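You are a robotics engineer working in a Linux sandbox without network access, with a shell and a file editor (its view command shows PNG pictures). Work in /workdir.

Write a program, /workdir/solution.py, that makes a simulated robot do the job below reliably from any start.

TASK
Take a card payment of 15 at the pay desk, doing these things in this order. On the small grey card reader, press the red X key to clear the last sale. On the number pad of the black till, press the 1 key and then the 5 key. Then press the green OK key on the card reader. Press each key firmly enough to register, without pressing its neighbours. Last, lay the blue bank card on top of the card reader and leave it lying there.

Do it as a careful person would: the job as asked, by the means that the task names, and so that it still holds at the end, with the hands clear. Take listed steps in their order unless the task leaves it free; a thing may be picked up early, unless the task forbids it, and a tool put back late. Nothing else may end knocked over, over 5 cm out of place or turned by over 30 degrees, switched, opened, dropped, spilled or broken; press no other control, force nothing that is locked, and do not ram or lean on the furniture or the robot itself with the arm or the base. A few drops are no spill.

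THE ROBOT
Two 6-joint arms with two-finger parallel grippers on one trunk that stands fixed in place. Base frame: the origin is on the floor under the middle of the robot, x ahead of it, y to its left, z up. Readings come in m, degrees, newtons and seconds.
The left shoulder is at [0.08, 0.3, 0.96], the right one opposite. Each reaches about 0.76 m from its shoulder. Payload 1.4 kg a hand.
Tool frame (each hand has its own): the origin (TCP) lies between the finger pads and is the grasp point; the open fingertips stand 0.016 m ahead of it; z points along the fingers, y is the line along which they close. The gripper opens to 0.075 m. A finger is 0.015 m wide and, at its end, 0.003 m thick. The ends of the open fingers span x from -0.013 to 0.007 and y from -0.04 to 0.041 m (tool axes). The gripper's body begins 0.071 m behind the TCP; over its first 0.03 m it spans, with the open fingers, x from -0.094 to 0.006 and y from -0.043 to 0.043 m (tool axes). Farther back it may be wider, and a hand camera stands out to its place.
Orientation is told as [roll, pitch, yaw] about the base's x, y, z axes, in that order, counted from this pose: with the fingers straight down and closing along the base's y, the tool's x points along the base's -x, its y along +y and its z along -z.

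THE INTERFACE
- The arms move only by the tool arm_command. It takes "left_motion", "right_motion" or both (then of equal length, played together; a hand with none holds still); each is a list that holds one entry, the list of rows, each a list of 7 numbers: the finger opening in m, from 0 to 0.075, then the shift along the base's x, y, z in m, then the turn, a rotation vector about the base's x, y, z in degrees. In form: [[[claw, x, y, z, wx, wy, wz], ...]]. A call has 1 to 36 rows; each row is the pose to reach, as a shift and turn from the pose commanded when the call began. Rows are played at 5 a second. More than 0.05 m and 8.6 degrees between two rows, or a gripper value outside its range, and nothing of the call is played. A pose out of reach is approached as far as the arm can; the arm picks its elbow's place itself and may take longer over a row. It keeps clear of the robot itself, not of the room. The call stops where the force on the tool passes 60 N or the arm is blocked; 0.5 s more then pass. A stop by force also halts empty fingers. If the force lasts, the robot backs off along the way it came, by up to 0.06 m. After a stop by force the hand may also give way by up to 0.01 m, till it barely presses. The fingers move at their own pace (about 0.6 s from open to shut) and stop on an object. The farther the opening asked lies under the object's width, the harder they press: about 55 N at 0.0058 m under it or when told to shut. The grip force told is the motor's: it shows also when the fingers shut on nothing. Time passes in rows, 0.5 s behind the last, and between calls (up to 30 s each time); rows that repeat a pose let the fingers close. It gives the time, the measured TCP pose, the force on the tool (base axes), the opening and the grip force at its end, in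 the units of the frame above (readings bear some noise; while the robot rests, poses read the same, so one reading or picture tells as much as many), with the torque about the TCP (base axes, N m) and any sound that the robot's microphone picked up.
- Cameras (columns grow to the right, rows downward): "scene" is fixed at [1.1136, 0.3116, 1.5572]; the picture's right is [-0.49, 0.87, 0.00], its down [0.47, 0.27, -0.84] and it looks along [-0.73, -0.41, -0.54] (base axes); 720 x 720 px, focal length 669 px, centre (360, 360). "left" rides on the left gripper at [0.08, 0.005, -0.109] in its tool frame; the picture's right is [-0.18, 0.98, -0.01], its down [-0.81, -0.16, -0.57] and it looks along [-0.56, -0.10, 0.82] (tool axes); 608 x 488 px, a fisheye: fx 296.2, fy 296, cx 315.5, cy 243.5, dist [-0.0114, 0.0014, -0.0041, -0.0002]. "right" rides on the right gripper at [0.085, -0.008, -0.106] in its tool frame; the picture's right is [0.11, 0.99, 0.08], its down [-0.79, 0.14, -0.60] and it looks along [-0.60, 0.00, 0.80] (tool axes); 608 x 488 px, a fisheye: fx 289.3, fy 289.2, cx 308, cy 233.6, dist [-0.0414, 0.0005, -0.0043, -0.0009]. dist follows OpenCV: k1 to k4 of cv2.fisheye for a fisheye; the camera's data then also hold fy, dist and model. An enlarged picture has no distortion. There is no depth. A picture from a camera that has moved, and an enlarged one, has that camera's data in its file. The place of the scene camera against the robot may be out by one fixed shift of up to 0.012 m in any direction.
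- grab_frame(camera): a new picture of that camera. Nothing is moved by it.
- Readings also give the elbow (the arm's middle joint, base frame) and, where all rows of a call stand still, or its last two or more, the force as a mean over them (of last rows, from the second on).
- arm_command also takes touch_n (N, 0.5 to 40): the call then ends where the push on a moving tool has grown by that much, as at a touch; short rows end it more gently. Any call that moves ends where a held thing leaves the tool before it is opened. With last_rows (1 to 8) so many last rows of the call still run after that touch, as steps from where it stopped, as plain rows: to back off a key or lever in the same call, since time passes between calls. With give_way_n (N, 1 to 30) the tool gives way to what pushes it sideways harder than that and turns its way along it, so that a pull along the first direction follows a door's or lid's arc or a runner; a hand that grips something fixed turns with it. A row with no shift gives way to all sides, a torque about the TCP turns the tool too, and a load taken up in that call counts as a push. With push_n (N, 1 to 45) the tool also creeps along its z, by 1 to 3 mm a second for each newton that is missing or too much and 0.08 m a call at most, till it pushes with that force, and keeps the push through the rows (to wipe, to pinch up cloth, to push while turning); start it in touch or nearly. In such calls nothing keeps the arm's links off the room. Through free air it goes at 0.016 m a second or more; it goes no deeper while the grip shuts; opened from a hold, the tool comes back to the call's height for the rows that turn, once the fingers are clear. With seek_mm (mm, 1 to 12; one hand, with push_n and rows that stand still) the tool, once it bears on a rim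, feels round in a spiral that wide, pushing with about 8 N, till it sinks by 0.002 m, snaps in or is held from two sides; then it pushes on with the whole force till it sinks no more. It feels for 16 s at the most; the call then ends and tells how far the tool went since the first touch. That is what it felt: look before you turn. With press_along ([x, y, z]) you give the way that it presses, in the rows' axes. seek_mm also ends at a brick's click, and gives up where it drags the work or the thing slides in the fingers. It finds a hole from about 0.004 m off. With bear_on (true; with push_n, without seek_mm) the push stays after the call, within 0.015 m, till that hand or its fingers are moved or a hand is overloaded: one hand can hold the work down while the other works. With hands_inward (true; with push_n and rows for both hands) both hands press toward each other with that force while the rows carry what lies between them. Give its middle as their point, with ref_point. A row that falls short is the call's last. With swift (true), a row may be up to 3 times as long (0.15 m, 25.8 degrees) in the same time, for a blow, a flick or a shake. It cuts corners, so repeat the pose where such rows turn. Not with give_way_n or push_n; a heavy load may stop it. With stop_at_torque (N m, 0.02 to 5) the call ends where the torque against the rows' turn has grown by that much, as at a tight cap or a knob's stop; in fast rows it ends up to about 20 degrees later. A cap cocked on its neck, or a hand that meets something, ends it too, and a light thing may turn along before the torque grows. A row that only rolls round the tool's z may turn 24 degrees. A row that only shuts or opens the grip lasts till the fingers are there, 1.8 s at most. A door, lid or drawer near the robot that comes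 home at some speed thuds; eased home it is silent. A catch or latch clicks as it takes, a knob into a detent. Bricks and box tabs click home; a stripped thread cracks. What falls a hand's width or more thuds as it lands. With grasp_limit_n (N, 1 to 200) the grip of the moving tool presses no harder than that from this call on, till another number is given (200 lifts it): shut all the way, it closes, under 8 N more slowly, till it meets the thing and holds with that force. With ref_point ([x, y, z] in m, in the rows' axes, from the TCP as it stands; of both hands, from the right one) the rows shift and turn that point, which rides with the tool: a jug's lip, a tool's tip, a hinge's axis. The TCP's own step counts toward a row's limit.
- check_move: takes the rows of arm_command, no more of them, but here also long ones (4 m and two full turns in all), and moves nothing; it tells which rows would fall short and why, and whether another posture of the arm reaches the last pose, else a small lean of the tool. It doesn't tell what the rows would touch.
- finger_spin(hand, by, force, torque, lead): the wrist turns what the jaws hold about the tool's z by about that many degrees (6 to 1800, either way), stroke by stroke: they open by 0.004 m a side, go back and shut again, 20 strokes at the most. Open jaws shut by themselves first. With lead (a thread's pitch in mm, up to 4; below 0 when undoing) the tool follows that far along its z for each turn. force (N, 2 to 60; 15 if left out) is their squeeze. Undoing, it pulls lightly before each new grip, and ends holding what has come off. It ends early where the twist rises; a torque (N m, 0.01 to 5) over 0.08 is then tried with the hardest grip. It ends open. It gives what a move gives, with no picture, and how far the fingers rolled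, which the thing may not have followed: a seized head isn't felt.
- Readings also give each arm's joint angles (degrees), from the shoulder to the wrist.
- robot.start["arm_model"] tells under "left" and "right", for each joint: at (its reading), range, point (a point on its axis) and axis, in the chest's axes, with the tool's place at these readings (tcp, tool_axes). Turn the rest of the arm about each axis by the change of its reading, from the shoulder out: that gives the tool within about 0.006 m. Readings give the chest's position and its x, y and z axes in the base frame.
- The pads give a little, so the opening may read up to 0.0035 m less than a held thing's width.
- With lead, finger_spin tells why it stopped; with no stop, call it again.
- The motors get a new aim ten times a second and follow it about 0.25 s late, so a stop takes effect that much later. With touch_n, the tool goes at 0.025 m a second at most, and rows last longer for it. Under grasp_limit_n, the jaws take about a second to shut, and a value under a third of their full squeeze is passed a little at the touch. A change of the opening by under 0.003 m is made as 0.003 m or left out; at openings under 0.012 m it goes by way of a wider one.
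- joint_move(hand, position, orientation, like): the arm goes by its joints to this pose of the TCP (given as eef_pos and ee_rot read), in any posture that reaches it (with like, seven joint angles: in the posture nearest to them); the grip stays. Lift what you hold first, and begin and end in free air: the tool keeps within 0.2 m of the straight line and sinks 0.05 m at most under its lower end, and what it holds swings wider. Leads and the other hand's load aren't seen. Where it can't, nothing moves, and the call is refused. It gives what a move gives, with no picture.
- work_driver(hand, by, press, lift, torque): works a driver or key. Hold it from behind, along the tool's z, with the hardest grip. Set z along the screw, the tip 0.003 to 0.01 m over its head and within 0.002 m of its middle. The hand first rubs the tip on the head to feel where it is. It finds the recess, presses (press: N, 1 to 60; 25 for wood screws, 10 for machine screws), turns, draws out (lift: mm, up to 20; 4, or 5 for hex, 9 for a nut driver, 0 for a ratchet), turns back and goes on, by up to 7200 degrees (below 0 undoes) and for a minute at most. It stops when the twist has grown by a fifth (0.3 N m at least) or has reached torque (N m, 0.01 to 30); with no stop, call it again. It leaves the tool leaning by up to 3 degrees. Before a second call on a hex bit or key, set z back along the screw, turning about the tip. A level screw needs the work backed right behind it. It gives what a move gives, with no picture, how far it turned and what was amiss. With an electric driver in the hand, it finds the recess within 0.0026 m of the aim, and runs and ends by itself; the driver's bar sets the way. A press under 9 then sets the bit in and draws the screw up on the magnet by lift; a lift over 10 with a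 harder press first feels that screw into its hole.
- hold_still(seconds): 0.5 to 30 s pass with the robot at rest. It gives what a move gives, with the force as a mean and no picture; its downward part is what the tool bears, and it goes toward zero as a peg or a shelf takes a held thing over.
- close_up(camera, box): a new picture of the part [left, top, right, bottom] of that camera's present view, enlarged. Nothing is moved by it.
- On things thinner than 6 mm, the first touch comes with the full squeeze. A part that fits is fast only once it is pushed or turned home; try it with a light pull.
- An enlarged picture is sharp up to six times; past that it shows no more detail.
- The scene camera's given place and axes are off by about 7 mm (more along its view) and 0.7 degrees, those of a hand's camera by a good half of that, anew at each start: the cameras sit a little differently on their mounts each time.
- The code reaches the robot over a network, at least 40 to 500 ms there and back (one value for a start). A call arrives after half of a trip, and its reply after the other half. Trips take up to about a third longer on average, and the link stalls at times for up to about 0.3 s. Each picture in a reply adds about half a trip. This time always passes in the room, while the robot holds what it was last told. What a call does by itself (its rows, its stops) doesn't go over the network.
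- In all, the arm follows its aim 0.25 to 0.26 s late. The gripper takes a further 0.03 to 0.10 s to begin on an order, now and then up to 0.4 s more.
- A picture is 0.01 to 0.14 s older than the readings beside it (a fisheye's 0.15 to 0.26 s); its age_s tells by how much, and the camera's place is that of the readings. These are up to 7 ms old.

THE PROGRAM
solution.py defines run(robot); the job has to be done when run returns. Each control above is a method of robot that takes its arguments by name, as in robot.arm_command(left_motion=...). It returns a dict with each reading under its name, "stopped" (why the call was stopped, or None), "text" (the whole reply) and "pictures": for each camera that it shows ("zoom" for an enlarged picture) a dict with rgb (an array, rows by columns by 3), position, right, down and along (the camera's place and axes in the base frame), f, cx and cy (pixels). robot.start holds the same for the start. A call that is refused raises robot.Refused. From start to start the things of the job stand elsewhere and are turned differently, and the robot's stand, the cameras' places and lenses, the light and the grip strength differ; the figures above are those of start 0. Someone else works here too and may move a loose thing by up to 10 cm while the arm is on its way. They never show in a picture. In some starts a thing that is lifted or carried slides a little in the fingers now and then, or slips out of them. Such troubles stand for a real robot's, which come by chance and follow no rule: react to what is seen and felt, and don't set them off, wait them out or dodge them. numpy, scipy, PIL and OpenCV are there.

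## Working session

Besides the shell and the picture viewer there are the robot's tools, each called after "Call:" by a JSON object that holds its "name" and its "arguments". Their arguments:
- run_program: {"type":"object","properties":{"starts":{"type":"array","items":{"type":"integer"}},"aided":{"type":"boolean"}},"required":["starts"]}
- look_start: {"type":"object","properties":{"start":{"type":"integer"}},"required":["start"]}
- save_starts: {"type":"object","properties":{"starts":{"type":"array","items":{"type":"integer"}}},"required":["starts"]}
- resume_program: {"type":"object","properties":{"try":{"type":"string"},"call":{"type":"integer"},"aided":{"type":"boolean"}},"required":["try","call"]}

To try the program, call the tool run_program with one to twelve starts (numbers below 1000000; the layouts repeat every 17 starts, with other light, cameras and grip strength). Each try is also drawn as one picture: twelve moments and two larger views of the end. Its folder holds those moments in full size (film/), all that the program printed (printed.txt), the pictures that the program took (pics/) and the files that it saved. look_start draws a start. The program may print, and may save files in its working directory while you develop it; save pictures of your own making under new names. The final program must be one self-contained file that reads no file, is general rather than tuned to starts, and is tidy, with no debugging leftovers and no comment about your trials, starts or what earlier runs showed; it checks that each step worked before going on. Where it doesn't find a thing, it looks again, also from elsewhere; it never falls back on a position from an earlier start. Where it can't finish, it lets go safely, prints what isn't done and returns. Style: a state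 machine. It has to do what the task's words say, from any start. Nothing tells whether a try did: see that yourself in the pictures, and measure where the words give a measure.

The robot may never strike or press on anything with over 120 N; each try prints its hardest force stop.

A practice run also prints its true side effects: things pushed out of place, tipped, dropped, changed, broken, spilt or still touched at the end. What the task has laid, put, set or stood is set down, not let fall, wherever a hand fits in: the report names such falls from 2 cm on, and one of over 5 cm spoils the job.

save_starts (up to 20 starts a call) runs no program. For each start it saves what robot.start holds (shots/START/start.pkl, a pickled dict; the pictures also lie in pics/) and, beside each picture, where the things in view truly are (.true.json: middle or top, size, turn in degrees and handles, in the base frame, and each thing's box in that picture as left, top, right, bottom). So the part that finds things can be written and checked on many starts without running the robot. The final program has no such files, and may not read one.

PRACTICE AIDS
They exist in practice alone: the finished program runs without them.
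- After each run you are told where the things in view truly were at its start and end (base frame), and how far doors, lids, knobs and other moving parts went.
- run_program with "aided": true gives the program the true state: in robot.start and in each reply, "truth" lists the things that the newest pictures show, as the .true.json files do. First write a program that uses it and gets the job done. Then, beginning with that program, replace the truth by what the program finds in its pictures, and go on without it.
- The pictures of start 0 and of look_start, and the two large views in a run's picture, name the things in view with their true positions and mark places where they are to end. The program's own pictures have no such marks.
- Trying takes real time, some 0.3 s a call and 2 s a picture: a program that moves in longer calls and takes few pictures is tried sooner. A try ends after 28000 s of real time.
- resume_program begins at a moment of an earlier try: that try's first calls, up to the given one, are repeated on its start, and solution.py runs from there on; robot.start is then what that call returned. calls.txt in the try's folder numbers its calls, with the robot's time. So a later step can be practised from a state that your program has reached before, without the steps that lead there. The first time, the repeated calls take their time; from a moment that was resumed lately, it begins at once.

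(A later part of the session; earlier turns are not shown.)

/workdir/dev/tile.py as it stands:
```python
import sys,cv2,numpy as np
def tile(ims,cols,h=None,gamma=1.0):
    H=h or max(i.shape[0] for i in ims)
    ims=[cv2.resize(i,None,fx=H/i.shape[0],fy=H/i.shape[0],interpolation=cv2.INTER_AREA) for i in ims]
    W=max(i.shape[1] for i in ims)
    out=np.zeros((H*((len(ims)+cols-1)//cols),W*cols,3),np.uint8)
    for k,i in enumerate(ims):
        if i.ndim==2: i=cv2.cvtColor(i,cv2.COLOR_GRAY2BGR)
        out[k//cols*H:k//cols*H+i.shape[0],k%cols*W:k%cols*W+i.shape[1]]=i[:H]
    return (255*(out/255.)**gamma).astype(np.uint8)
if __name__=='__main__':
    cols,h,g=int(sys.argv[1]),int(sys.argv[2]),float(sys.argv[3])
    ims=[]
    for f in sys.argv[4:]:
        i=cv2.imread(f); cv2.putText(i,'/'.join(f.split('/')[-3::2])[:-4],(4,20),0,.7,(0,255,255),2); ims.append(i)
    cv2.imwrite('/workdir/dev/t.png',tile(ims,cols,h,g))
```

```bash
cd /workdir && cat src/80_job.py dev/dbg.py dev/build.sh dev/lib.py
```

```text
# ---------------------------------------------------------------- the job

class State(Enum):
    PREPARE = "readying the hands"
    SURVEY = "finding the things on the desk"
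    CLEAR_SALE = "pressing X on the card reader"
    ENTER_ONE = "pressing 1 on the till"
    ENTER_FIVE = "pressing 5 on the till"
    CONFIRM = "pressing OK on the card reader"
    FIND_CARD = "finding the bank card"
    SLIDE_CARD = "sliding the card to the counter's edge"
    TAKE_CARD = "picking up the card"
    LAY_CARD = "laying the card on the card reader"
    CHECK_CARD = "checking that the card lies on the card reader"
    DONE = "done"


KEY_STEPS = {State.CLEAR_SALE: (READER, "X", State.ENTER_ONE), State.ENTER_ONE: (TILL, "1", State.ENTER_FIVE),
             State.ENTER_FIVE: (TILL, "5", State.CONFIRM), State.CONFIRM: (READER, "OK", State.FIND_CARD)}
CARD_STEPS = (State.SLIDE_CARD, State.TAKE_CARD, State.LAY_CARD, State.CHECK_CARD)
MOST_FAILURES = 6
MOST_STEPS = 90


class Payment:
    """The state machine. Each state's method does one step, checks it and returns the next state."""

    def __init__(self, robot):
        self.robot = robot
        self.left, self.right = Hand(robot, "left"), Hand(robot, "right")
        self.desk = Desk()
        self.state = State.PREPARE
        self.holding = False
        self.empty_grip = 0.0

    def run(self):
        steps = {State.PREPARE: self.prepare, State.SURVEY: self.survey, State.FIND_CARD: self.find_card,
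                 State.SLIDE_CARD: self.slide_card, State.TAKE_CARD: self.take_card, State.LAY_CARD: self.lay_card,
                 State.CHECK_CARD: self.check_card, **dict.fromkeys(KEY_STEPS, self.press_key)}
        failures = Counter()
        for _ in range(MOST_STEPS):
            if self.state is State.DONE or failures[self.state] >= MOST_FAILURES:
                break
            DEBUG['state'](self)
            try:
                self.state = steps[self.state]()
                self.desk.shunned.clear()
            except (Failure, self.robot.Refused) as problem:
                print(f"Trouble while {self.state.value}: {problem}")
                failures[self.state] += 1
                if self.state in CARD_STEPS:
                    self.holding = self.holding and self.card_in_hand()
                    self.state = State.LAY_CARD if self.holding else State.FIND_CARD
        self.finish()

    # ---- moving

    def travel(self, hand, goal, speed=0.15):
        ahead = [[0, 0, 0]]
        if self.holding and hand is self.left:
            ahead += [[x, 0, 2 * CARD_HALF[0] - GRIP_DEPTH] for x in (-CARD_HALF[1], CARD_HALF[1])]
        hand.follow(self.desk.route(hand, goal, ahead), speed)

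    def park(self, hand):
        outward = np.sign(ARM_BASE[hand.side][1])
        rest = Pose(np.array([0.26, 0.42 * outward, self.desk.height + 0.17]), attitude(30 * outward, 70, 0))
        if norm(hand.tip.p - rest.p) > 0.03:
            self.travel(hand, rest)

    def use(self, hand):
        """This hand, once the other one is out of its way."""
        self.park(self.right if hand is self.left else self.left)
        return hand

    def hand_for(self, thing):
        return self.right if thing is TILL else self.left

    # ---- looking

    def detect(self, thing, view):
        expected = self.desk.places.get(thing)
        if thing is CARD:
            return find_card(view, self.desk.top, expected)
        return find_keypad(view, thing, self.desk.height, expected)

    def spot(self, thing, view):
        """Note roughly where a picture shows a thing. Tells whether it does."""
        pose = self.detect(thing, view)
        DEBUG['seen'](self, 'spot', thing, pose)
        if pose is not None:
            self.desk.places[thing] = pose
        return pose is not None

    def measure(self, hand, thing):
        """The exact pose of a thing from a close look with this hand's camera, or None."""
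        for margin in (0.025, 0.1, 0.025):
            view = hand.look(self.desk.places[thing](thing.outline), margin)
            if self.spot(thing, view):
                pose = self.desk.places[thing]
                pose = pose if thing is CARD else refine_keypad(view, thing, pose)
                if pose is not None or margin < 0.1:
                    break
            elif margin == 0.1:
                return None
        else:
            return None
        if pose is not None and pose.R[2, 2] > 0.985 and (thing is not CARD or not self.over_reader(pose)):
            pose = hand.learn(pose)
            if pose.R[2, 2] > 0.998:
                pose = pose.turned(rot("z", pose.yaw) @ pose.R.T, pose(thing.outline.mean(0)))
                self.desk.height = pose.p[2]
        elif thing is not CARD:
            DEBUG['seen'](self, 'measure', thing, None)
            return None
        self.desk.places[thing] = pose
        DEBUG['seen'](self, 'measure', thing, pose)
        return pose

    def scene_views(self):
        """The scene camera's picture, then enlarged parts of it."""
        whole = View(self.robot.grab_frame(camera="scene")["pictures"]["scene"])
        yield whole
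        for y in (0.2, -0.25, 0.5):
            middle = np.array([0.55, y, self.desk.height])
            if whole.sees(middle):
                yield View(self.robot.close_up(camera="scene", box=whole.box_round(middle, 0.28))["pictures"]["zoom"])

    def overlook(self, y):
        """Put the left hand where its camera sees the counter round y, from its front to its back."""
        tip = self.desk.top([0, self.desk.top.local([0.35, y, 0])[1], 0]) if self.desk.edge else np.array([0.29, y, 0])
        options = [(abs(bearing) / 30 + abs(dip - 72) / 10,
                    [Pose(np.array([tip[0] + 0.02, y, self.desk.height + 0.2]), attitude(bearing, dip, 0))])
                   for bearing in range(-60, 61, 15) for dip in (64, 68, 72)]
        self.travel(self.left, *self.desk.choose(self.use(self.left), options))
        return self.left.look()

    def search_views(self, thing):
        """Pictures from ever more places, for as long as a thing is not found."""
        hand = self.hand_for(thing)
        yield from self.scene_views()
        if thing in self.desk.places:
            middle = self.desk.places[thing](thing.outline.mean(0))
            self.travel(hand, *self.desk.choose(self.use(hand), lookout_options(hand, middle)))
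            yield hand.look()
        if thing is TILL:
            points = [(0.64, y, self.desk.height + 0.21) for y in (-0.28, -0.1, -0.45)]
        else:
            for y in (0.25, 0.5, 0.0):
                yield self.overlook(y)
            points = [(x, y, self.desk.height + 0.07) for x in (0.6, 0.42) for y in (0.15, 0.35, 0.0)]
        for point in points:
            self.travel(hand, *self.desk.choose(self.use(hand), lookout_options(hand, np.array(point))))
            yield hand.look()
            yield hand.look(np.array(point) - 0.06 * UP, 0.15)
        self.park(hand)
        yield from self.scene_views()

    def locate(self, thing):
        if not any(self.spot(thing, view) for view in self.search_views(thing)):
            raise Failure(f"the {thing.name} is nowhere to be seen")

    def track(self, hand, thing):
        """Look at a thing again. Returns the motion that takes poses planned for it to where it is seen now."""
        before = self.desk.places[thing]
        now = self.measure(hand, thing)
        if now is None:
            self.desk.shunned.append(hand.tip)
            self.locate(thing)
            raise Failure(f"the {thing.name} did not show clearly where it was expected")
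        if thing is CARD and abs(wrap(now.yaw - before.yaw)) > 90:
            now = self.desk.places[thing] = now @ upright([0, 0, 0], 180)
        if norm(now.p - before.p) > 0.04 or abs(wrap(now.yaw - before.yaw)) > 12:
            raise Failure(f"the {thing.name} is not where it was seen before")
        return now @ before.inverse()

    def measure_edge(self, hand):
        """Take the counter's edge from a close look beside the card. Tells whether it showed."""
        top = self.desk.top
        guess = top @ upright([0, top.local(self.desk.places[CARD].p)[1], 0], 0)
        edge = find_edge(hand.look(guess([[0, -0.08, 0], [0, 0.08, 0]])), guess, 0.025, 0.1, 4)
        DEBUG['log']('edge', edge and guess.local(edge.p)[0] * 1000, edge and edge.yaw, DEBUG['edge'])
        self.desk.edge = edge or self.desk.edge
        return edge is not None

    def over_reader(self, card):
        return box_distance(self.desk.places[READER].local(card.p), (0.04, 0.085)) < 0

    def card_in_hand(self):
        return self.left.claw == 0 and self.left.reading("grip_force") > 1.1 * self.empty_grip

    # ---- states

    def prepare(self):
        """Lift the hands, and find how each camera sits from its fingertips against the counter's light front."""
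        for hand in (self.left, self.right):
            if hand.tip.p[2] < 0.99:
                hand.move(Pose(np.r_[hand.tip.p[:2], 1.0], hand.tip.R), 0.12)
        for hand in (self.right, self.left):
            views, y = [], ARM_BASE[hand.side][1]
            hand.claw = 0.06
            for x, inward, z in ((0.21, 0, 1.0), (0.18, 0.35, 0.98), (0.17, 0, 0.98), (0.18, -0.35, 0.98)):
                tip = np.array([x, y * (1 - inward), z])
                self.travel(hand, Pose(tip, attitude(heading(tip - ARM_BASE[hand.side]) / 2, 86, 0)))
                views.append(hand.look(hand.tip.p, 0.065))
                shift, clarity = max(camera_shift(views[-1:]), camera_shift(views), key=lambda fit: fit[1]) \
                    if views[1:] else camera_shift(views)
                DEBUG['log']('fingers', hand.side, shift * 1000, clarity)
                if clarity > 0.45:
                    break
            if clarity < 0.2:
                raise Failure(f"the {hand.side} camera does not show its fingertips clearly")
            hand.camera_shift = hand.camera_shift + shift
            hand.claw = 0.0
            self.park(hand)
        return State.SURVEY

    def survey(self):
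        for thing in (TILL, READER):
            self.locate(thing)
        return State.CLEAR_SALE

    def press_key(self):
        device, label, next_state = KEY_STEPS[self.state]
        hand = self.use(self.hand_for(device))
        contact, above = self.desk.choose(hand, press_options(hand, device, self.desk.places[device], label))
        self.travel(hand, above)
        for height in (0.02, 0.007):
            self.track(hand, device)
            pad = self.desk.places[device] @ device.pad
            normal = pad.R[:, 2]
            contact = touching(pad(device.key(label)), contact.R, normal)
            hand.settle(contact.shifted(height * normal))
        for force in (8, 14, 24):
            miss = hand.tip.p - contact.p
            if norm(miss - (miss @ normal) * normal) > 0.25 * device.key_size:
                break
            stroke = [inverse(hand.side, contact.shifted(height * normal))
                      for height in (0.002, -0.002, -0.003, -0.003, -0.003, -0.002, 0.012, 0.03)]
            told = hand.follow(stroke, 0.06, np.outer([0, 0, 1, 1, 1, 0, 0, 0], -force * normal))
            DEBUG['log']('press', label, force, pad.R.T @ miss * 1000, told.count('click'))
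            if "click" in told:
                return next_state
            self.track(hand, device)
            contact = touching((self.desk.places[device] @ device.pad)(device.key(label)), contact.R, normal)
            hand.settle(contact.shifted(0.007 * normal))
        self.desk.shunned.append(contact)
        hand.move(contact.shifted(0.04 * normal))
        raise Failure("the key did not click")

    def find_card(self):
        """Find the card, the counter's edge near it, and what lies in between."""
        self.left.claw = 0.0
        self.locate(CARD)
        card = self.desk.places[CARD]
        if self.over_reader(card):
            return State.CHECK_CARD
        view = self.overlook(np.clip(card.p[1], 0.0, 0.55))
        self.spot(CARD, view)
        self.empty_grip = self.left.reading("grip_force")
        self.desk.edge = find_edge(view, upright([0.35, view.tip.p[1], self.desk.height], 0), 0.13, 0.25, 14)
        if self.desk.edge is None:
            raise Failure("the counter's edge does not show")
        points = find_clutter(view, self.desk.edge)
        sight_lines = points + np.linspace(0, 0.2, 6)[:, None, None] * (view.camera.p - points)
        self.desk.clutter = points[(self.desk.device_distance(sight_lines).min(0) > 0.015)
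                                   & (box_distance(self.desk.places[CARD].local(points), CARD_HALF) > 0.005)]
        return State.SLIDE_CARD

    def card_at_edge(self):
        """The card's pose with x pointing across the counter if the fingers fit under its end, else None."""
        card = self.desk.top.inverse() @ self.desk.places[CARD]
        card = upright(card.p, wrap(card.yaw, 180))
        fingertips = card([[GRIP_DEPTH - CARD_HALF[0], y, 0] for y in (-FINGER_FACE, FINGER_FACE)])
        return self.desk.top @ card if fingertips[:, 0].max() < -0.004 and abs(card.yaw) < 38 else None

    def slide_card(self):
        """One stroke toward the edge, with the fingertips pressing on the card."""
        hand, desk = self.use(self.left), self.desk
        card, goal = desk.places[CARD], desk.slide_path(hand)[0]
        way, turn = goal.p - card.p, wrap(goal.yaw - card.yaw, 180)
        inside, outward = desk.top.local(card.p)[0], -way @ desk.top.R[:, 0]
        share = min(0.14 / norm(way), (inside - 0.035) / outward if inside > 0.07 and outward > 0 else 1, 1)
        way = share * way * [1, 1, 0]
        twist = np.sign(turn) * min(1.3 * share * abs(turn) + 3, 600 * norm(way), 65)
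        touch = card.p + 0.008 * desk.top.R[:, 0]
        first, last, above, _ = desk.choose(hand, stroke_options(hand, touch, touch + way, twist))
        self.travel(hand, above)
        self.track(hand, CARD)
        edge_seen = inside - share * outward < 0.05 and self.measure_edge(hand)
        if self.card_at_edge() and desk.cheapest(hand, grasp_options(self.card_at_edge()), GRIP_OPENING)[1]:
            return State.TAKE_CARD

        card, across = desk.places[CARD], desk.top.R[:, 0]
        end = desk.top.local(card.p + way)[0]
        if share == 1 and desk.top.local(goal.p)[0] < 0.02 or end < 0.03:
            way += across * ((EDGE_MARGIN if edge_seen else 0.03) - end)
        first = touching(card.p + 0.008 * across - 0.002 * UP, first.R)
        last = touching(card.p + 0.008 * across - 0.002 * UP + way, last.R)
        stroke, force = hand.line(first, last), -4 * UP
        hand.move(first.shifted(0.008 * UP))
        hand.follow([inverse("left", first)] * 3 + stroke, 0.04, [0 * force] + [force] * (len(stroke) + 2))
        lifted = hand.line(hand.tip, hand.tip.shifted(0.04 * UP))
        hand.follow([hand.joints] * 2 + lifted, 0.05, [force] + [0 * force] * (len(lifted) + 1))
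        desk.places[CARD] = upright(card.p + way, card.yaw + 0.7 * twist)
        moved = self.measure(hand, CARD)
        if moved is None or norm(moved.p - card.p - way) > 0.01 + 0.5 * norm(way):
            raise Failure("the card did not follow the fingers")
        return State.SLIDE_CARD

    def take_card(self):
        """Take the card's overhanging end by its faces."""
        hand, desk = self.left, self.desk
        card = desk.places[CARD] = self.card_at_edge()
        options = []
        for roll in (-90, 90):
            laying = min(desk.cheapest(hand, lay_options(desk.places[READER], roll), 0.05)[0], 30)
            options += [(cost + laying, poses) for cost, poses in grasp_options(card, [roll])]
        grasp, ready = desk.choose(hand, options, GRIP_OPENING)
        hand.claw = GRIP_OPENING
        self.travel(hand, ready)
        grasp = self.track(hand, CARD) @ grasp
        hand.move(grasp.shifted(0.006 * UP - 0.028 * grasp.R[:, 2]))
        grasp = self.track(hand, CARD) @ grasp
        hand.settle(grasp, 0.03)
        DEBUG['log']('grasp err', (hand.tip.p - grasp.p) * 1000)
        hand.grip(0.014)
        hand.grip(0.0)
        self.holding = True
        DEBUG['held'](self)
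        hand.move(grasp.shifted(0.055 * UP + 0.045 * card.R[:, 0]), 0.05)
        DEBUG['held'](self)
        if not self.card_in_hand():
            raise Failure("the fingers hold nothing")
        return State.LAY_CARD

    def lay_card(self):
        """Rest the card's far end on the reader, then let its near end down with the lower finger."""
        hand, desk = self.left, self.desk
        roll = 90 * np.sign(hand.tip.R[2, 1])
        options = list(lay_options(desk.places[READER], roll))
        options += [(cost + 15, poses) for cost, poses in lay_options(desk.places[READER], -roll)]
        hold, release = desk.choose(hand, options, 0.05)
        steeper = [(abs(dip - 35) / 10 + abs(lift - 0.05) / 0.03,
                    [Pose(hold.p + lift * UP - back * hold.R[:, 2], attitude(heading(hold.R[:, 2]), dip, roll))])
                   for dip, lift, back in product((25, 35, 45), (0.05, 0.08), (0, 0.02))]
        self.travel(hand, *desk.choose(hand, steeper), 0.1)
        motion = self.track(hand, READER)
        hold, release = motion @ hold, motion @ release
        hand.move(hold.shifted(0.02 * UP))
        hand.settle(hold, 0.03)
        DEBUG['held'](self)
        if not self.card_in_hand():
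            raise Failure("the card has slipped out of the fingers")
        self.holding = False
        hand.grip(0.012)
        hand.move(release, 0.012, claw=0.05)
        forward_way = unit(hold.R[:, 2] * [1, 1, 0])
        desk.places[CARD] = upright(release.p + 0.03 * forward_way - 0.012 * UP, heading(forward_way))
        hand.move(release.shifted(-0.035 * forward_way), 0.04)
        hand.move(release.shifted(0.07 * UP - 0.04 * forward_way))
        return State.CHECK_CARD

    def check_card(self):
        hand, desk = self.left, self.desk
        hand.claw = 0.0
        self.travel(hand, *desk.choose(hand, lookout_options(hand, (desk.places[READER] @ DECK).p)))
        self.measure(hand, READER)
        card = self.measure(hand, CARD)
        if card is None or not self.over_reader(card):
            desk.shunned.append(hand.tip)
            raise Failure("the card does not show on the card reader")
        DEBUG['log']('on reader', desk.places[READER].local(card.p) * 1000)
        return State.DONE

    def finish(self):
        """Leave the hands empty and clear, and tell how far the job got."""
        for hand in (self.left, self.right):
            try:
                self.park(hand)
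            except (Failure, self.robot.Refused) as problem:
                print(f"The {hand.side} hand stays where it is: {problem}")
        DEBUG['end'](self)
        if self.state is State.DONE:
            print("The payment is taken and the card lies on the card reader.")
        else:
            states = list(State)
            print("Not done: " + "; ".join(state.value for state in states[states.index(self.state):-1]))


def run(robot):
    Payment(robot).run()


import pickle,time
np.set_printoptions(precision=1,suppress=True,linewidth=190)
DEBUG={'n':-1,'t':0}
def _log(*a):
    with open('log.txt','a') as f: print('%5.1f'%DEBUG['t'],*[round(float(x),2) if isinstance(x,(float,np.floating)) else x for x in a],file=f)
def truth(r):
    T=DEBUG.setdefault('T',{});T.update({o['name']:o for o in r.get('truth',[])});return T
def _told(h):
    DEBUG['t']=h.readings['time'];truth(h.readings)
    t=[l for l in h.readings['text'].split('\n') if l.strip() and not l.startswith(('left','right','chest','time'))]
    if t: _log('   told:',t)
    e=h.read_tip.p-forward(h.side,h.command).p
    if norm(e)>.014: _log('   lagging',e*1e3,h.reading('contact_force'))
def _view(v):
    DEBUG['n']+=1
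    d=dict(v.__dict__);d['rgb']=v.rgb.astype(np.uint8);d['camera']=(v.camera.p,v.camera.R);d['tip']=v.tip and (v.tip.p,v.tip.R)
    j=DEBUG.get('job');d['places']={k.name:(p.p,p.R) for k,p in j.desk.places.items()};d['top']=(j.desk.top.p,j.desk.top.R)
    pickle.dump(d,open('v%03d.pkl'%DEBUG['n'],'wb'))
def _state(j):
    DEBUG['job']=j
    if j.state is State.PREPARE: truth(j.robot.start)
    if SKIP_KEYS and j.state is State.CLEAR_SALE: j.state=State.CONFIRM
    _log('==',j.state.name)
def _seen(j,how,thing,p):
    if how=='spot' and p is not None: DEBUG['sc']=DEBUG.get('share' if thing is CARD else 'score');return
    _log(' ',how,thing.name,'v%d'%DEBUG['n'],p and p.p*1e3,p and round(p.yaw),DEBUG.get('share' if thing is CARD else 'score'))
def _held(j):
    h=j.left;t=DEBUG['T'].get('bank card');_log('  held',h.opening,h.reading('grip_force'),j.empty_grip,t and h.tip.local(t['centre'])*1e3)
def _end(j):
    _log('offsets',j.left.offsets,j.right.offsets,'cpu',time.process_time())
DEBUG.update(log=_log,told=_told,view=_view,state=_state,seen=_seen,held=_held,end=_end)
_print=print
def print(*a,**k):
    if 'file' not in k: _log('!!',*a)
    _print(*a,**k)
SKIP_KEYS=False
#!/bin/sh
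cd /workdir
if [ "$1" = final ]; then cat src/*.py | grep -v 'DEBUG\[' > solution.py
else cat src/*.py dev/dbg.py > solution.py; [ -n "$1" ] && echo "$1" >> solution.py; fi
python3 -m py_compile solution.py
import glob,pickle,json,sys,time
sys.path.insert(0,'/workdir/dev')
DEBUG={}
for _f in sorted(glob.glob('/workdir/src/[1-9]*.py')): exec(compile(open(_f).read(),_f,'exec'))
from tile import tile
np.set_printoptions(precision=1,suppress=True,linewidth=190)
def true_start(i):
    T={};others=[]
    for c in ['scene','left','right']:
        for o in json.load(open(f'/workdir/shots/{i}/pics/000_{c}.true.json'))['things']:
            T[o['name']]=o
            if 'size' in o and o['centre'][2]>.85 and o['name'] not in('bank card','card reader'): others.append(o)
    T['others']=others
    return T
def true_reader(T): r=T['card reader'];return upright(np.array(r['centre'])-[0,0,.0265],r['yaw'])
def true_card(T): r=T['bank card'];return upright(r['centre'],r['yaw'])
def true_till(T):
    a=np.array(T['till one key']['handles'][0]);m=TILL.pad([TILL.key('1'),TILL.key('CASH')])
    if 'till cash key' in T: yaw=heading(np.array(T['till cash key']['handles'][0])-a)-heading(m[1]-m[0])
    else: yaw=heading(T['till one key']['axis'])-90
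    b=upright([0,0,0],yaw);return b.shifted(a-b(m[0]))
def hand_view(s,shift=np.zeros(3)):
    v=View(s['pic']);v.tip=Pose(s['p']+s['R'][:,2]*.016,s['R']);v.opening=s['w'];v.camera=v.camera.shifted(s['R']@shift);return v
def load_view(run,n):
    d=pickle.load(open(f'/workdir/runs/{run}/v{n:03d}.pkl','rb'));v=View.__new__(View);v.__dict__=d
    v.rgb=v.rgb.astype(np.float32);v.camera=Pose(*v.camera);v.tip=v.tip and Pose(*v.tip);return v
def bgr(v,txt=''):
    im=v.rgb[...,::-1].astype(np.uint8).copy();cv2.putText(im,str(txt),(4,30),0,1,(0,255,255),2);return im
def dots(im,v,P,c=(0,255,0),r=2):
    for p in v.project(P).reshape(-1,2): cv2.circle(im,tuple(np.round(p).astype(int)),r,c,-1)
    return im
DEBUG['log']=lambda *a:None
class FakeRobot:
    def __init__(s,i): s.start=pickle.load(open(f'/workdir/shots/{i}/start.pkl','rb'))
```

```bash
cd /workdir && ls runs/012_start3 | head -80 | tr '\n' ' '; cat runs/012_start3/log.txt | cut -c1-220
```

```text
calls.txt film film.png log.txt pics printed.txt solution.py v000.pkl v001.pkl v002.pkl v003.pkl v004.pkl v005.pkl v006.pkl v007.pkl v008.pkl v009.pkl v010.pkl v011.pkl v012.pkl v013.pkl v014.pkl v015.pkl v016.pkl v017.pkl v018.pkl v019.pkl v020.pkl v021.pkl v022.pkl v023.pkl v024.pkl v025.pkl v026.pkl v027.pkl v028.pkl v029.pkl v030.pkl v031.pkl v032.pkl v033.pkl v034.pkl v035.pkl v036.pkl v037.pkl v038.pkl v039.pkl v040.pkl v041.pkl v042.pkl v043.pkl v044.pkl   0.0 == PREPARE
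  2.9 fingers right [  6.3  -1.7 -13.3] 0.37
  6.3 fingers right [ 15.7  -9.9 -10.8] 0.24
 10.1 fingers right [-2.1  2.5  3.7] 0.47
 15.7 fingers left [ 4.9  1.1 -7.1] 0.64
 18.8 == SURVEY
 18.8 == CLEAR_SALE
 18.8 plan 0.4 [ -7.   32.   72.7  57.5   9.3 -71.7]
 24.5   measure card reader v4 [577.8 172.9 895.1] -137 0.74
 28.2   measure card reader v5 [577.3 175.4 894.6] -137 0.73
 34.3    told: ['heard: click']
 34.3 press X 8 [ 1.  -0.6  7.2] 1
 34.3 == ENTER_ONE
 38.4 plan 1.6 [  2.4  26.3  67.9  36.6  10.4 -83.9]
 43.5   measure till v6 [ 612.2 -314.4  894.2] -94 0.86
 48.6   measure till v7 [ 611.4 -318.4  894.5] -94 0.59
 57.8    told: ['heard: click']
 57.8 press 1 8 [-0.7 -0.6  7.1] 1
 57.8 == ENTER_FIVE
 57.8 plan 1.8 [  2.9  31.   62.2  31.8  -4.1 -57.1]
 60.4   measure till v8 [ 610.5 -316.6  893.8] -94 0.93
 65.0   measure till v9 [ 610.3 -316.9  894.6] -94 0.92
 72.2    told: ['heard: click']
 72.2 press 5 8 [ 0.9 -0.6  7.1] 1
 72.2 == CONFIRM
 76.7 plan 0.8 [  -7.    33.6   70.6   68.3    6.6 -101.4]
 81.8   measure card reader v10 [574.8 174.3 893.9] -138 0.75
 86.7   measure card reader v11 [574.1 173.4 895.3] -139 0.73
 93.2    told: ['heard: click']
 93.2 press OK 8 [-0.3 -0.1  7.5] 1
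 93.2 == FIND_CARD
 93.2 plan 0.9 [-17.3 -10.9  84.6  81.3   7.5 -15.6]
 98.4 == SLIDE_CARD
 98.4 slide 2.0 [48. -4.j 14.+16.j] 24 -12
 98.4 plan 0.0 [-10.8  17.2  99.7  48.3   2.8 -10.4]
102.1   measure bank card v13 [411.2 234.4 894. ] 25 0.97
102.1 edge 2.0 -0.5 1.48
109.2    lagging [14.7 -4.1  9.6] [ 3.3 -1.3  3.1]
112.1   measure bank card v15 [386.1 255.  894.4] 13 0.98
112.1 == SLIDE_CARD
112.1 slide 1.6 [24.+21.j 14.-19.j] 14 -14
112.1 plan 0.0 [ -7.7  11.7 106.8  46.6   1.8  -6.7]
114.8   measure bank card v16 [386.9 256.1 894.5] 13 0.94
114.8 edge 1.4 -1.1 1.05
121.7    lagging [ 9.4  5.1 10.5] [-1.3  1.7  3.4]
124.5   measure bank card v18 [380.7 225.5 895.4] -1 0.95
124.5 == SLIDE_CARD
124.5 slide 1.4 [17.-30.j 14.-30.j] 0 0
124.5 plan 0.0 [-12.8  11.6 106.7  46.7   0.2  -0.9]
126.8   measure bank card v19 [381.4 227.1 894.7] 0 0.97
126.8 edge -2.5 -1.3 1.09
126.8 == TAKE_CARD
126.8 plan 2.9 [-39.1 -18.4 162.4 -11.   30.5  64.7]
133.0   measure bank card v21 [384.3 225.7 892.8] -4 0.92
135.4   measure bank card v22 [385.4 226.7 893.1] -4 0.81
138.8 grasp err [-0.3  0.7 -0.8]
142.6    lagging [19.  -3.3 35.4] [-3.7  1.6  3.1]
142.6   held 0.0 50.0 34.0 [ 1.1  3.5 32.6]
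146.0   held 0.0 49.5 34.0 [-2.4 -1.  34. ]
146.0 == LAY_CARD
146.0 plan 1.7 [-37.2  38.6  85.   16.9  66.9  30.5]
146.0 plan 0.7 [-34.7  41.6  56.4  58.5  51.3  29.1]
150.2   measure card reader v23 [568.9 171.4 894.3] -143 0.75
156.9   held 0.0 49.5 34.0 [-1.2 -0.6 35.2]
167.1 == CHECK_CARD
167.1 plan 0.0 [-20.3  22.8  63.1  54.2   4.   85.3]
172.0   measure card reader v24 [569.7 174.4 893.8] -143 0.52
172.0   spot bank card v25 None None 0.0
172.0   spot bank card v26 None None 0.0
172.0 !! Trouble while checking that the card lies on the card reader: the card does not show on the card reader
172.0 == FIND_CARD
172.0   spot bank card v26 None None 0.0
172.0   spot bank card v26 None None 0.0
172.0   spot bank card v26 None None 0.0
172.0   spot bank card v26 None None 0.0
172.0 plan 0.2 [ -8.   15.1  62.8  62.2  -4.5 -84.7]
183.8   spot bank card v27 None None 0.0
183.8 plan 0.8 [-10.1   2.5  72.9  79.    4.4  -9.1]
188.2   spot bank card v28 None None 0.0
188.2 plan 1.9 [31.6 16.4 56.3 81.3 -0.7  1.4]
192.0   spot bank card v29 None None 0.0
192.0 !! Trouble while finding the bank card: the left arm finds no posture for it
192.0 == FIND_CARD
192.0   spot bank card v29 None None 0.0
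192.0   spot bank card v29 None None 0.0
192.0   spot bank card v29 None None 0.0
192.0   spot bank card v29 None None 0.0
192.0 plan 0.2 [ -8.   15.1  62.8  62.2  -4.5 -84.7]
200.6   spot bank card v30 None None 0.0
200.6 plan 0.8 [-10.1   2.5  72.9  79.    4.4  -9.1]
205.1   spot bank card v31 None None 0.0
205.1 plan 1.9 [31.6 16.4 56.3 81.3 -0.7  1.4]
208.8   spot bank card v32 None None 0.0
208.8 !! Trouble while finding the bank card: the left arm finds no posture for it
208.8 == FIND_CARD
208.8   spot bank card v32 None None 0.0
208.8   spot bank card v32 None None 0.0
208.8   spot bank card v32 None None 0.0
208.8   spot bank card v32 None None 0.0
208.8 plan 0.2 [ -8.   15.1  62.8  62.2  -4.5 -84.7]
217.6   spot bank card v33 None None 0.0
217.6 plan 0.8 [-10.1   2.5  72.9  79.    4.4  -9.1]
222.1   spot bank card v34 None None 0.0
222.1 plan 1.9 [31.6 16.4 56.3 81.3 -0.7  1.4]
225.8   spot bank card v35 None None 0.0
225.8 !! Trouble while finding the bank card: the left arm finds no posture for it
225.8 == FIND_CARD
225.8   spot bank card v35 None None 0.0
225.8   spot bank card v35 None None 0.0
225.8   spot bank card v35 None None 0.0
225.8   spot bank card v35 None None 0.0
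225.8 plan 0.2 [ -8.   15.1  62.8  62.2  -4.5 -84.7]
234.4   spot bank card v36 None None 0.0
234.4 plan 0.8 [-10.1   2.5  72.9  79.    4.4  -9.1]
238.8   spot bank card v37 None None 0.0
238.8 plan 1.9 [31.6 16.4 56.3 81.3 -0.7  1.4]
242.3   spot bank card v38 None None 0.0
242.3 !! Trouble while finding the bank card: the left arm finds no posture for it
242.3 == FIND_CARD
242.3   spot bank card v38 None None 0.0
242.3   spot bank card v38 None None 0.0
242.3   spot bank card v38 None None 0.0
242.3   spot bank card v38 None None 0.0
242.3 plan 0.2 [ -8.   15.1  62.8  62.2  -4.5 -84.7]
250.9   spot bank card v39 None None 0.0
250.9 plan 0.8 [-10.1   2.5  72.9  79.    4.4  -9.1]
255.5   spot bank card v40 None None 0.0
255.5 plan 1.9 [31.6 16.4 56.3 81.3 -0.7  1.4]
259.1   spot bank card v41 None None 0.0
259.1 !! Trouble while finding the bank card: the left arm finds no posture for it
259.1 == FIND_CARD
259.1   spot bank card v41 None None 0.0
259.1   spot bank card v41 None None 0.0
259.1   spot bank card v41 None None 0.0
259.1   spot bank card v41 None None 0.0
259.1 plan 0.2 [ -8.   15.1  62.8  62.2  -4.5 -84.7]
267.8   spot bank card v42 None None 0.0
267.8 plan 0.8 [-10.1   2.5  72.9  79.    4.4  -9.1]
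272.2   spot bank card v43 None None 0.0
272.2 plan 1.9 [31.6 16.4 56.3 81.3 -0.7  1.4]
275.9   spot bank card v44 None None 0.0
275.9 !! Trouble while finding the bank card: the left arm finds no posture for it
278.8 offsets [-0.  -0.2 -0.2  0.9 -1.1  5.3] [ 0.  -0.   0.3  2.  -2.9 -3.2] cpu 25.24
278.8 !! Not done: finding the bank card; sliding the card to the counter's edge; picking up the card; laying the card on the card reader; checking that the card lies on the card reader
```

```bash
cd /workdir && cat runs/012_start0/log.txt | cut -c1-220; cat dev/views.py
```

```text
  0.0 == PREPARE
  2.8 fingers right [ 2.3 -1.4 -2. ] 0.12
  5.7 fingers right [ 2.9 -1.7 -2.4] 0.12
  8.9 fingers right [ 2.2 -1.3 -1.6] 0.73
 13.8 fingers left [-6.6  6.8  4. ] 0.7
 16.3 == SURVEY
 16.3 == CLEAR_SALE
 16.3 plan 5.6 [-31.4  38.7  70.6  35.2 -19.7  85.3]
 22.8   measure card reader v4 [474.5  25.2 896.7] 80 0.7
 25.9   measure card reader v5 [474.5  27.4 897.4] 80 0.66
 33.1    told: ['heard: click']
 33.1 press X 8 [-0.8 -0.6  9.3] 1
 33.1 == ENTER_ONE
 38.5 plan 1.7 [ -3.1  28.8  63.7  42.7  24.8 -97.9]
 43.8   measure till v6 [ 629.2 -287.8  900.6] -91 0.91
 48.2   measure till v7 [ 629.1 -287.8  900.6] -91 0.86
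 54.6    told: ['heard: click']
 54.6 press 1 8 [ 0.6 -0.8  5.4] 1
 54.6 == ENTER_FIVE
 54.6 plan 2.1 [  2.   31.7  61.8  32.3  11.5 -83.2]
 56.3   measure till v8 [ 628.6 -286.4  900.5] -91 0.93
 61.3   measure till v9 [ 628.4 -286.4  900.2] -91 0.92
 68.9    told: ['heard: click']
 68.9 press 5 8 [ 0.7 -0.2  5.7] 1
 68.9 == CONFIRM
 73.9 plan 3.7 [-26.   38.3  68.8  43.5   6.1 -85.6]
 79.1   measure card reader v10 [474.5  26.4 895.2] 79 0.75
 83.6   measure card reader v11 [472.4  27.  895.1] 79 0.74
 91.9    told: ['heard: click']
 91.9 press OK 8 [ 2.  -1.2  4.3] 1
 91.9 == FIND_CARD
 91.9 plan 1.1 [-38.3   0.1  74.4  84.6  15.7 -35.3]
 95.5 == SLIDE_CARD
 95.5 slide 2.9 [214.+16.j  14.+36.j] 7 -7
 95.5 plan 0.8 [-18.   42.9  62.1  50.4  -4.8  25.3]
100.4   measure bank card v13 [552.5 146.1 896. ] 5 1.0
108.3    lagging [14.4 -2.7 13. ] [ 5.3 -0.9  4.3]
111.1   measure bank card v14 [423.7 163.9 897.5] -3 1.0
111.1 == SLIDE_CARD
111.1 slide 1.9 [90.+32.j 14.+52.j] -1 1
111.1 plan 0.0 [-20.1  24.1  89.6  51.3  -0.6   2.2]
113.8   measure bank card v15 [425.4 165.9 897.2] -2 0.95
113.8 edge None None 0.19
119.2    lagging [12.5 -4.3  9.9] [ 3.6 -0.8  3.8]
121.8   measure bank card v17 [381.  179.4 898.2] 1 0.94
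121.8 == SLIDE_CARD
121.8 slide 1.6 [47.+46.j 14.+46.j] 3 -3
121.8 plan 0.0 [-20.2  14.3 102.7  48.1   0.7  -2.7]
123.4   measure bank card v18 [381.9 180.2 897.4] 2 0.94
123.4 edge -0.1 -0.4 1.4
128.2    lagging [13.9 -1.9  9.6] [ 3.7 -1.3  3.8]
130.8   measure bank card v20 [356.7 182.6 898.7] -4 0.97
130.8 == SLIDE_CARD
130.8 slide 1.4 [23.+1.j 14.+1.j] -3 3
130.8 plan 0.0 [-21.1   9.2 108.7  47.1  -0.8   2.8]
132.3   measure bank card v21 [356.8 183.9 898.1] -3 0.95
132.3 edge -0.1 -0.2 1.08
132.3 == TAKE_CARD
132.3 plan 6.9 [ -25.1  -36.2  164.9    5.3   15.9 -104.9]
138.0   spot bank card v23 None None 0.0
138.0   measure bank card v24 [357.4 184.9 900.3] -4 0.73
140.1   spot bank card v25 None None 0.0
140.1   spot bank card v26 None None 0.0
140.1 !! Trouble while picking up the card: the bank card did not show clearly where it was expected
140.1 == FIND_CARD
140.1 plan 0.9 [-27.5   4.1  69.2  83.3  11.7 -25. ]
144.7 == SLIDE_CARD
144.7 slide 1.4 [22.+13.j 14.+13.j] -3 3
144.7 plan 0.0 [-21.    9.7 107.9  47.4  -0.7   2.7]
147.8   measure bank card v28 [355.5 183.9 898.5] -4 0.94
147.8 edge -4.3 -0.6 1.07
147.8 == TAKE_CARD
147.8 plan 7.0 [ -24.8  -36.8  165.     5.7   15.4 -104.4]
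153.4   measure bank card v30 [357.4 185.3 900. ] -4 0.59
155.1   spot bank card v31 None None 0.0
155.1   spot bank card v32 None None 0.0
155.1 !! Trouble while picking up the card: the bank card did not show clearly where it was expected
155.1 == FIND_CARD
155.1 plan 0.9 [-27.6   3.8  69.6  83.3  11.7 -25.2]
159.6 == SLIDE_CARD
159.6 slide 1.4 [22.+14.j 14.+14.j] -3 3
159.6 plan 0.0 [-21.2   9.5 108.   47.5  -0.7   2.6]
162.6   measure bank card v34 [355.2 183.8 898.8] -4 1.0
162.6 edge -4.0 -0.7 1.07
162.6 == TAKE_CARD
162.6 plan 7.1 [ -24.7  -37.   165.     5.9   15.2 -104.2]
168.1   measure bank card v36 [357.1 183.9 899.8] -4 0.58
169.8   spot bank card v37 None None 0.0
169.8   spot bank card v38 None None 0.0
169.8 !! Trouble while picking up the card: the bank card did not show clearly where it was expected
169.8 == FIND_CARD
169.8 plan 0.9 [-27.6   3.7  69.7  83.2  11.7 -25.2]
174.3 == SLIDE_CARD
174.3 slide 1.4 [22.+14.j 14.+14.j] -3 3
174.3 plan 0.0 [-21.2   9.5 107.9  47.6  -0.7   2.6]
177.4   measure bank card v40 [354.5 184.  898.4] -4 1.0
177.4 edge -4.3 -0.8 1.07
177.4 == TAKE_CARD
177.4 plan 7.0 [ -24.7  -37.2  165.2    5.9   15.2 -104.1]
183.0   spot bank card v42 None None 0.0
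183.0   measure bank card v43 [356.4 184.2 900.3] -4 0.75
185.1   spot bank card v44 None None 0.0
185.1   spot bank card v45 None None 0.0
185.1 !! Trouble while picking up the card: the bank card did not show clearly where it was expected
185.1 == FIND_CARD
185.1 plan 0.9 [-27.7   3.7  69.6  83.4  11.7 -25.2]
189.7 == SLIDE_CARD
189.7 slide 1.4 [22.+14.j 14.+14.j] -3 3
189.7 plan 0.0 [-21.1   9.4 108.   47.5  -0.7   2.6]
192.8   measure bank card v47 [355.1 183.8 899. ] -4 1.0
192.8 edge -3.7 -0.8 1.07
192.8 == TAKE_CARD
192.8 plan 7.0 [-53.2 -18.  161.7  -7.9  38.7  57.2]
199.0   measure bank card v49 [354.9 186.7 899.7] -4 0.91
200.4   measure bank card v50 [354.5 187.2 901.2] -4 0.84
203.7 grasp err [-0.5 -0.7  0.5]
206.7    lagging [11.  -2.2 27.3] [-2.2  0.1  4.2]
206.7   held 0.0 54.6 42.4 [-3.8 16.7 48.3]
210.1   held 0.0 54.6 42.4 [-4.6  8.6 48. ]
210.1 == LAY_CARD
210.1 plan 5.9 [-13.4  13.8 126.6 -15.  -55.5 110.5]
210.1 !! Trouble while laying the card on the card reader: the left arm finds no posture for it
210.1 == LAY_CARD
210.1 plan 5.9 [-13.4  13.8 126.6 -15.  -55.5 110.5]
210.1 !! Trouble while laying the card on the card reader: the left arm finds no posture for it
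210.1 == LAY_CARD
210.1 plan 5.9 [-13.4  13.8 126.6 -15.  -55.5 110.5]
210.1 !! Trouble while laying the card on the card reader: the left arm finds no posture for it
210.1 == LAY_CARD
210.1 plan 5.9 [-13.4  13.8 126.6 -15.  -55.5 110.5]
210.1 !! Trouble while laying the card on the card reader: the left arm finds no posture for it
210.1 == LAY_CARD
210.1 plan 5.9 [-13.4  13.8 126.6 -15.  -55.5 110.5]
210.1 !! Trouble while laying the card on the card reader: the left arm finds no posture for it
210.1 == LAY_CARD
210.1 plan 5.9 [-13.4  13.8 126.6 -15.  -55.5 110.5]
210.1 !! Trouble while laying the card on the card reader: the left arm finds no posture for it
216.3 offsets [-0.  -0.3  1.1  3.4  1.   0. ] [-0.   0.  -0.  -0.1  1.7  0.4] cpu 18.07
216.3 !! Not done: laying the card on the card reader; checking that the card lies on the card reader
exec(open('/workdir/dev/lib.py').read())
ims=[]
for a in sys.argv[3:]:
    run,ns=a.split(':')
    for n in ns.split(','):
        for k in (range(int(n.split('-')[0]),int(n.split('-')[1])+1) if '-' in n else [int(n)]):
            try: ims.append(bgr(load_view(run,k),run.split('start')[1]+':'+str(k)))
            except FileNotFoundError: pass
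cv2.imwrite('/workdir/dev/t.png',tile(ims,int(sys.argv[1]),int(sys.argv[2]),.8))
```

```bash
cd /workdir && python3 dev/views.py 4 380 012_start3:22-27 012_start0:23-26,49,50
```

```text
(no output)
```

View /workdir/dev/t.png

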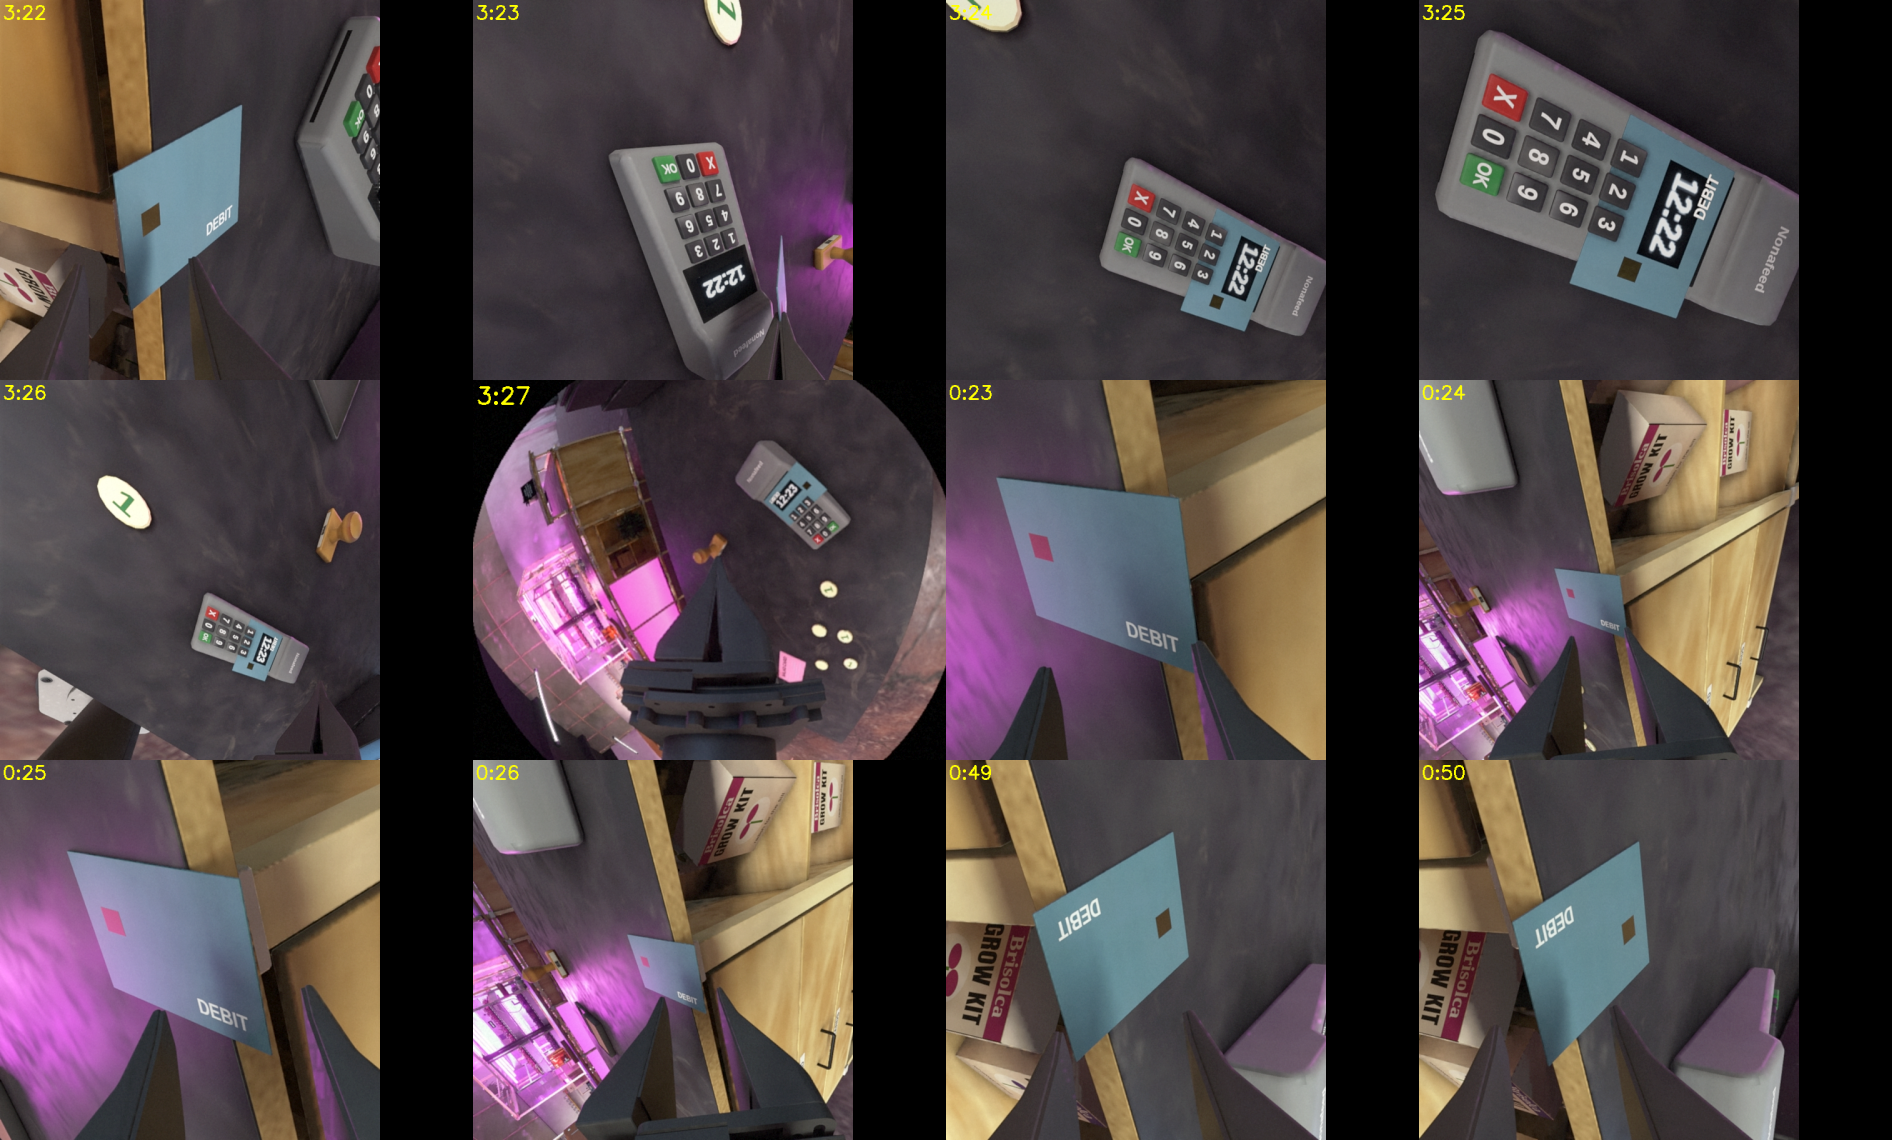

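```bash
cd /workdir && python3 dev/views.py 6 300 012_start3:0-11 012_start0:0-11
```

```text
(no output)
```

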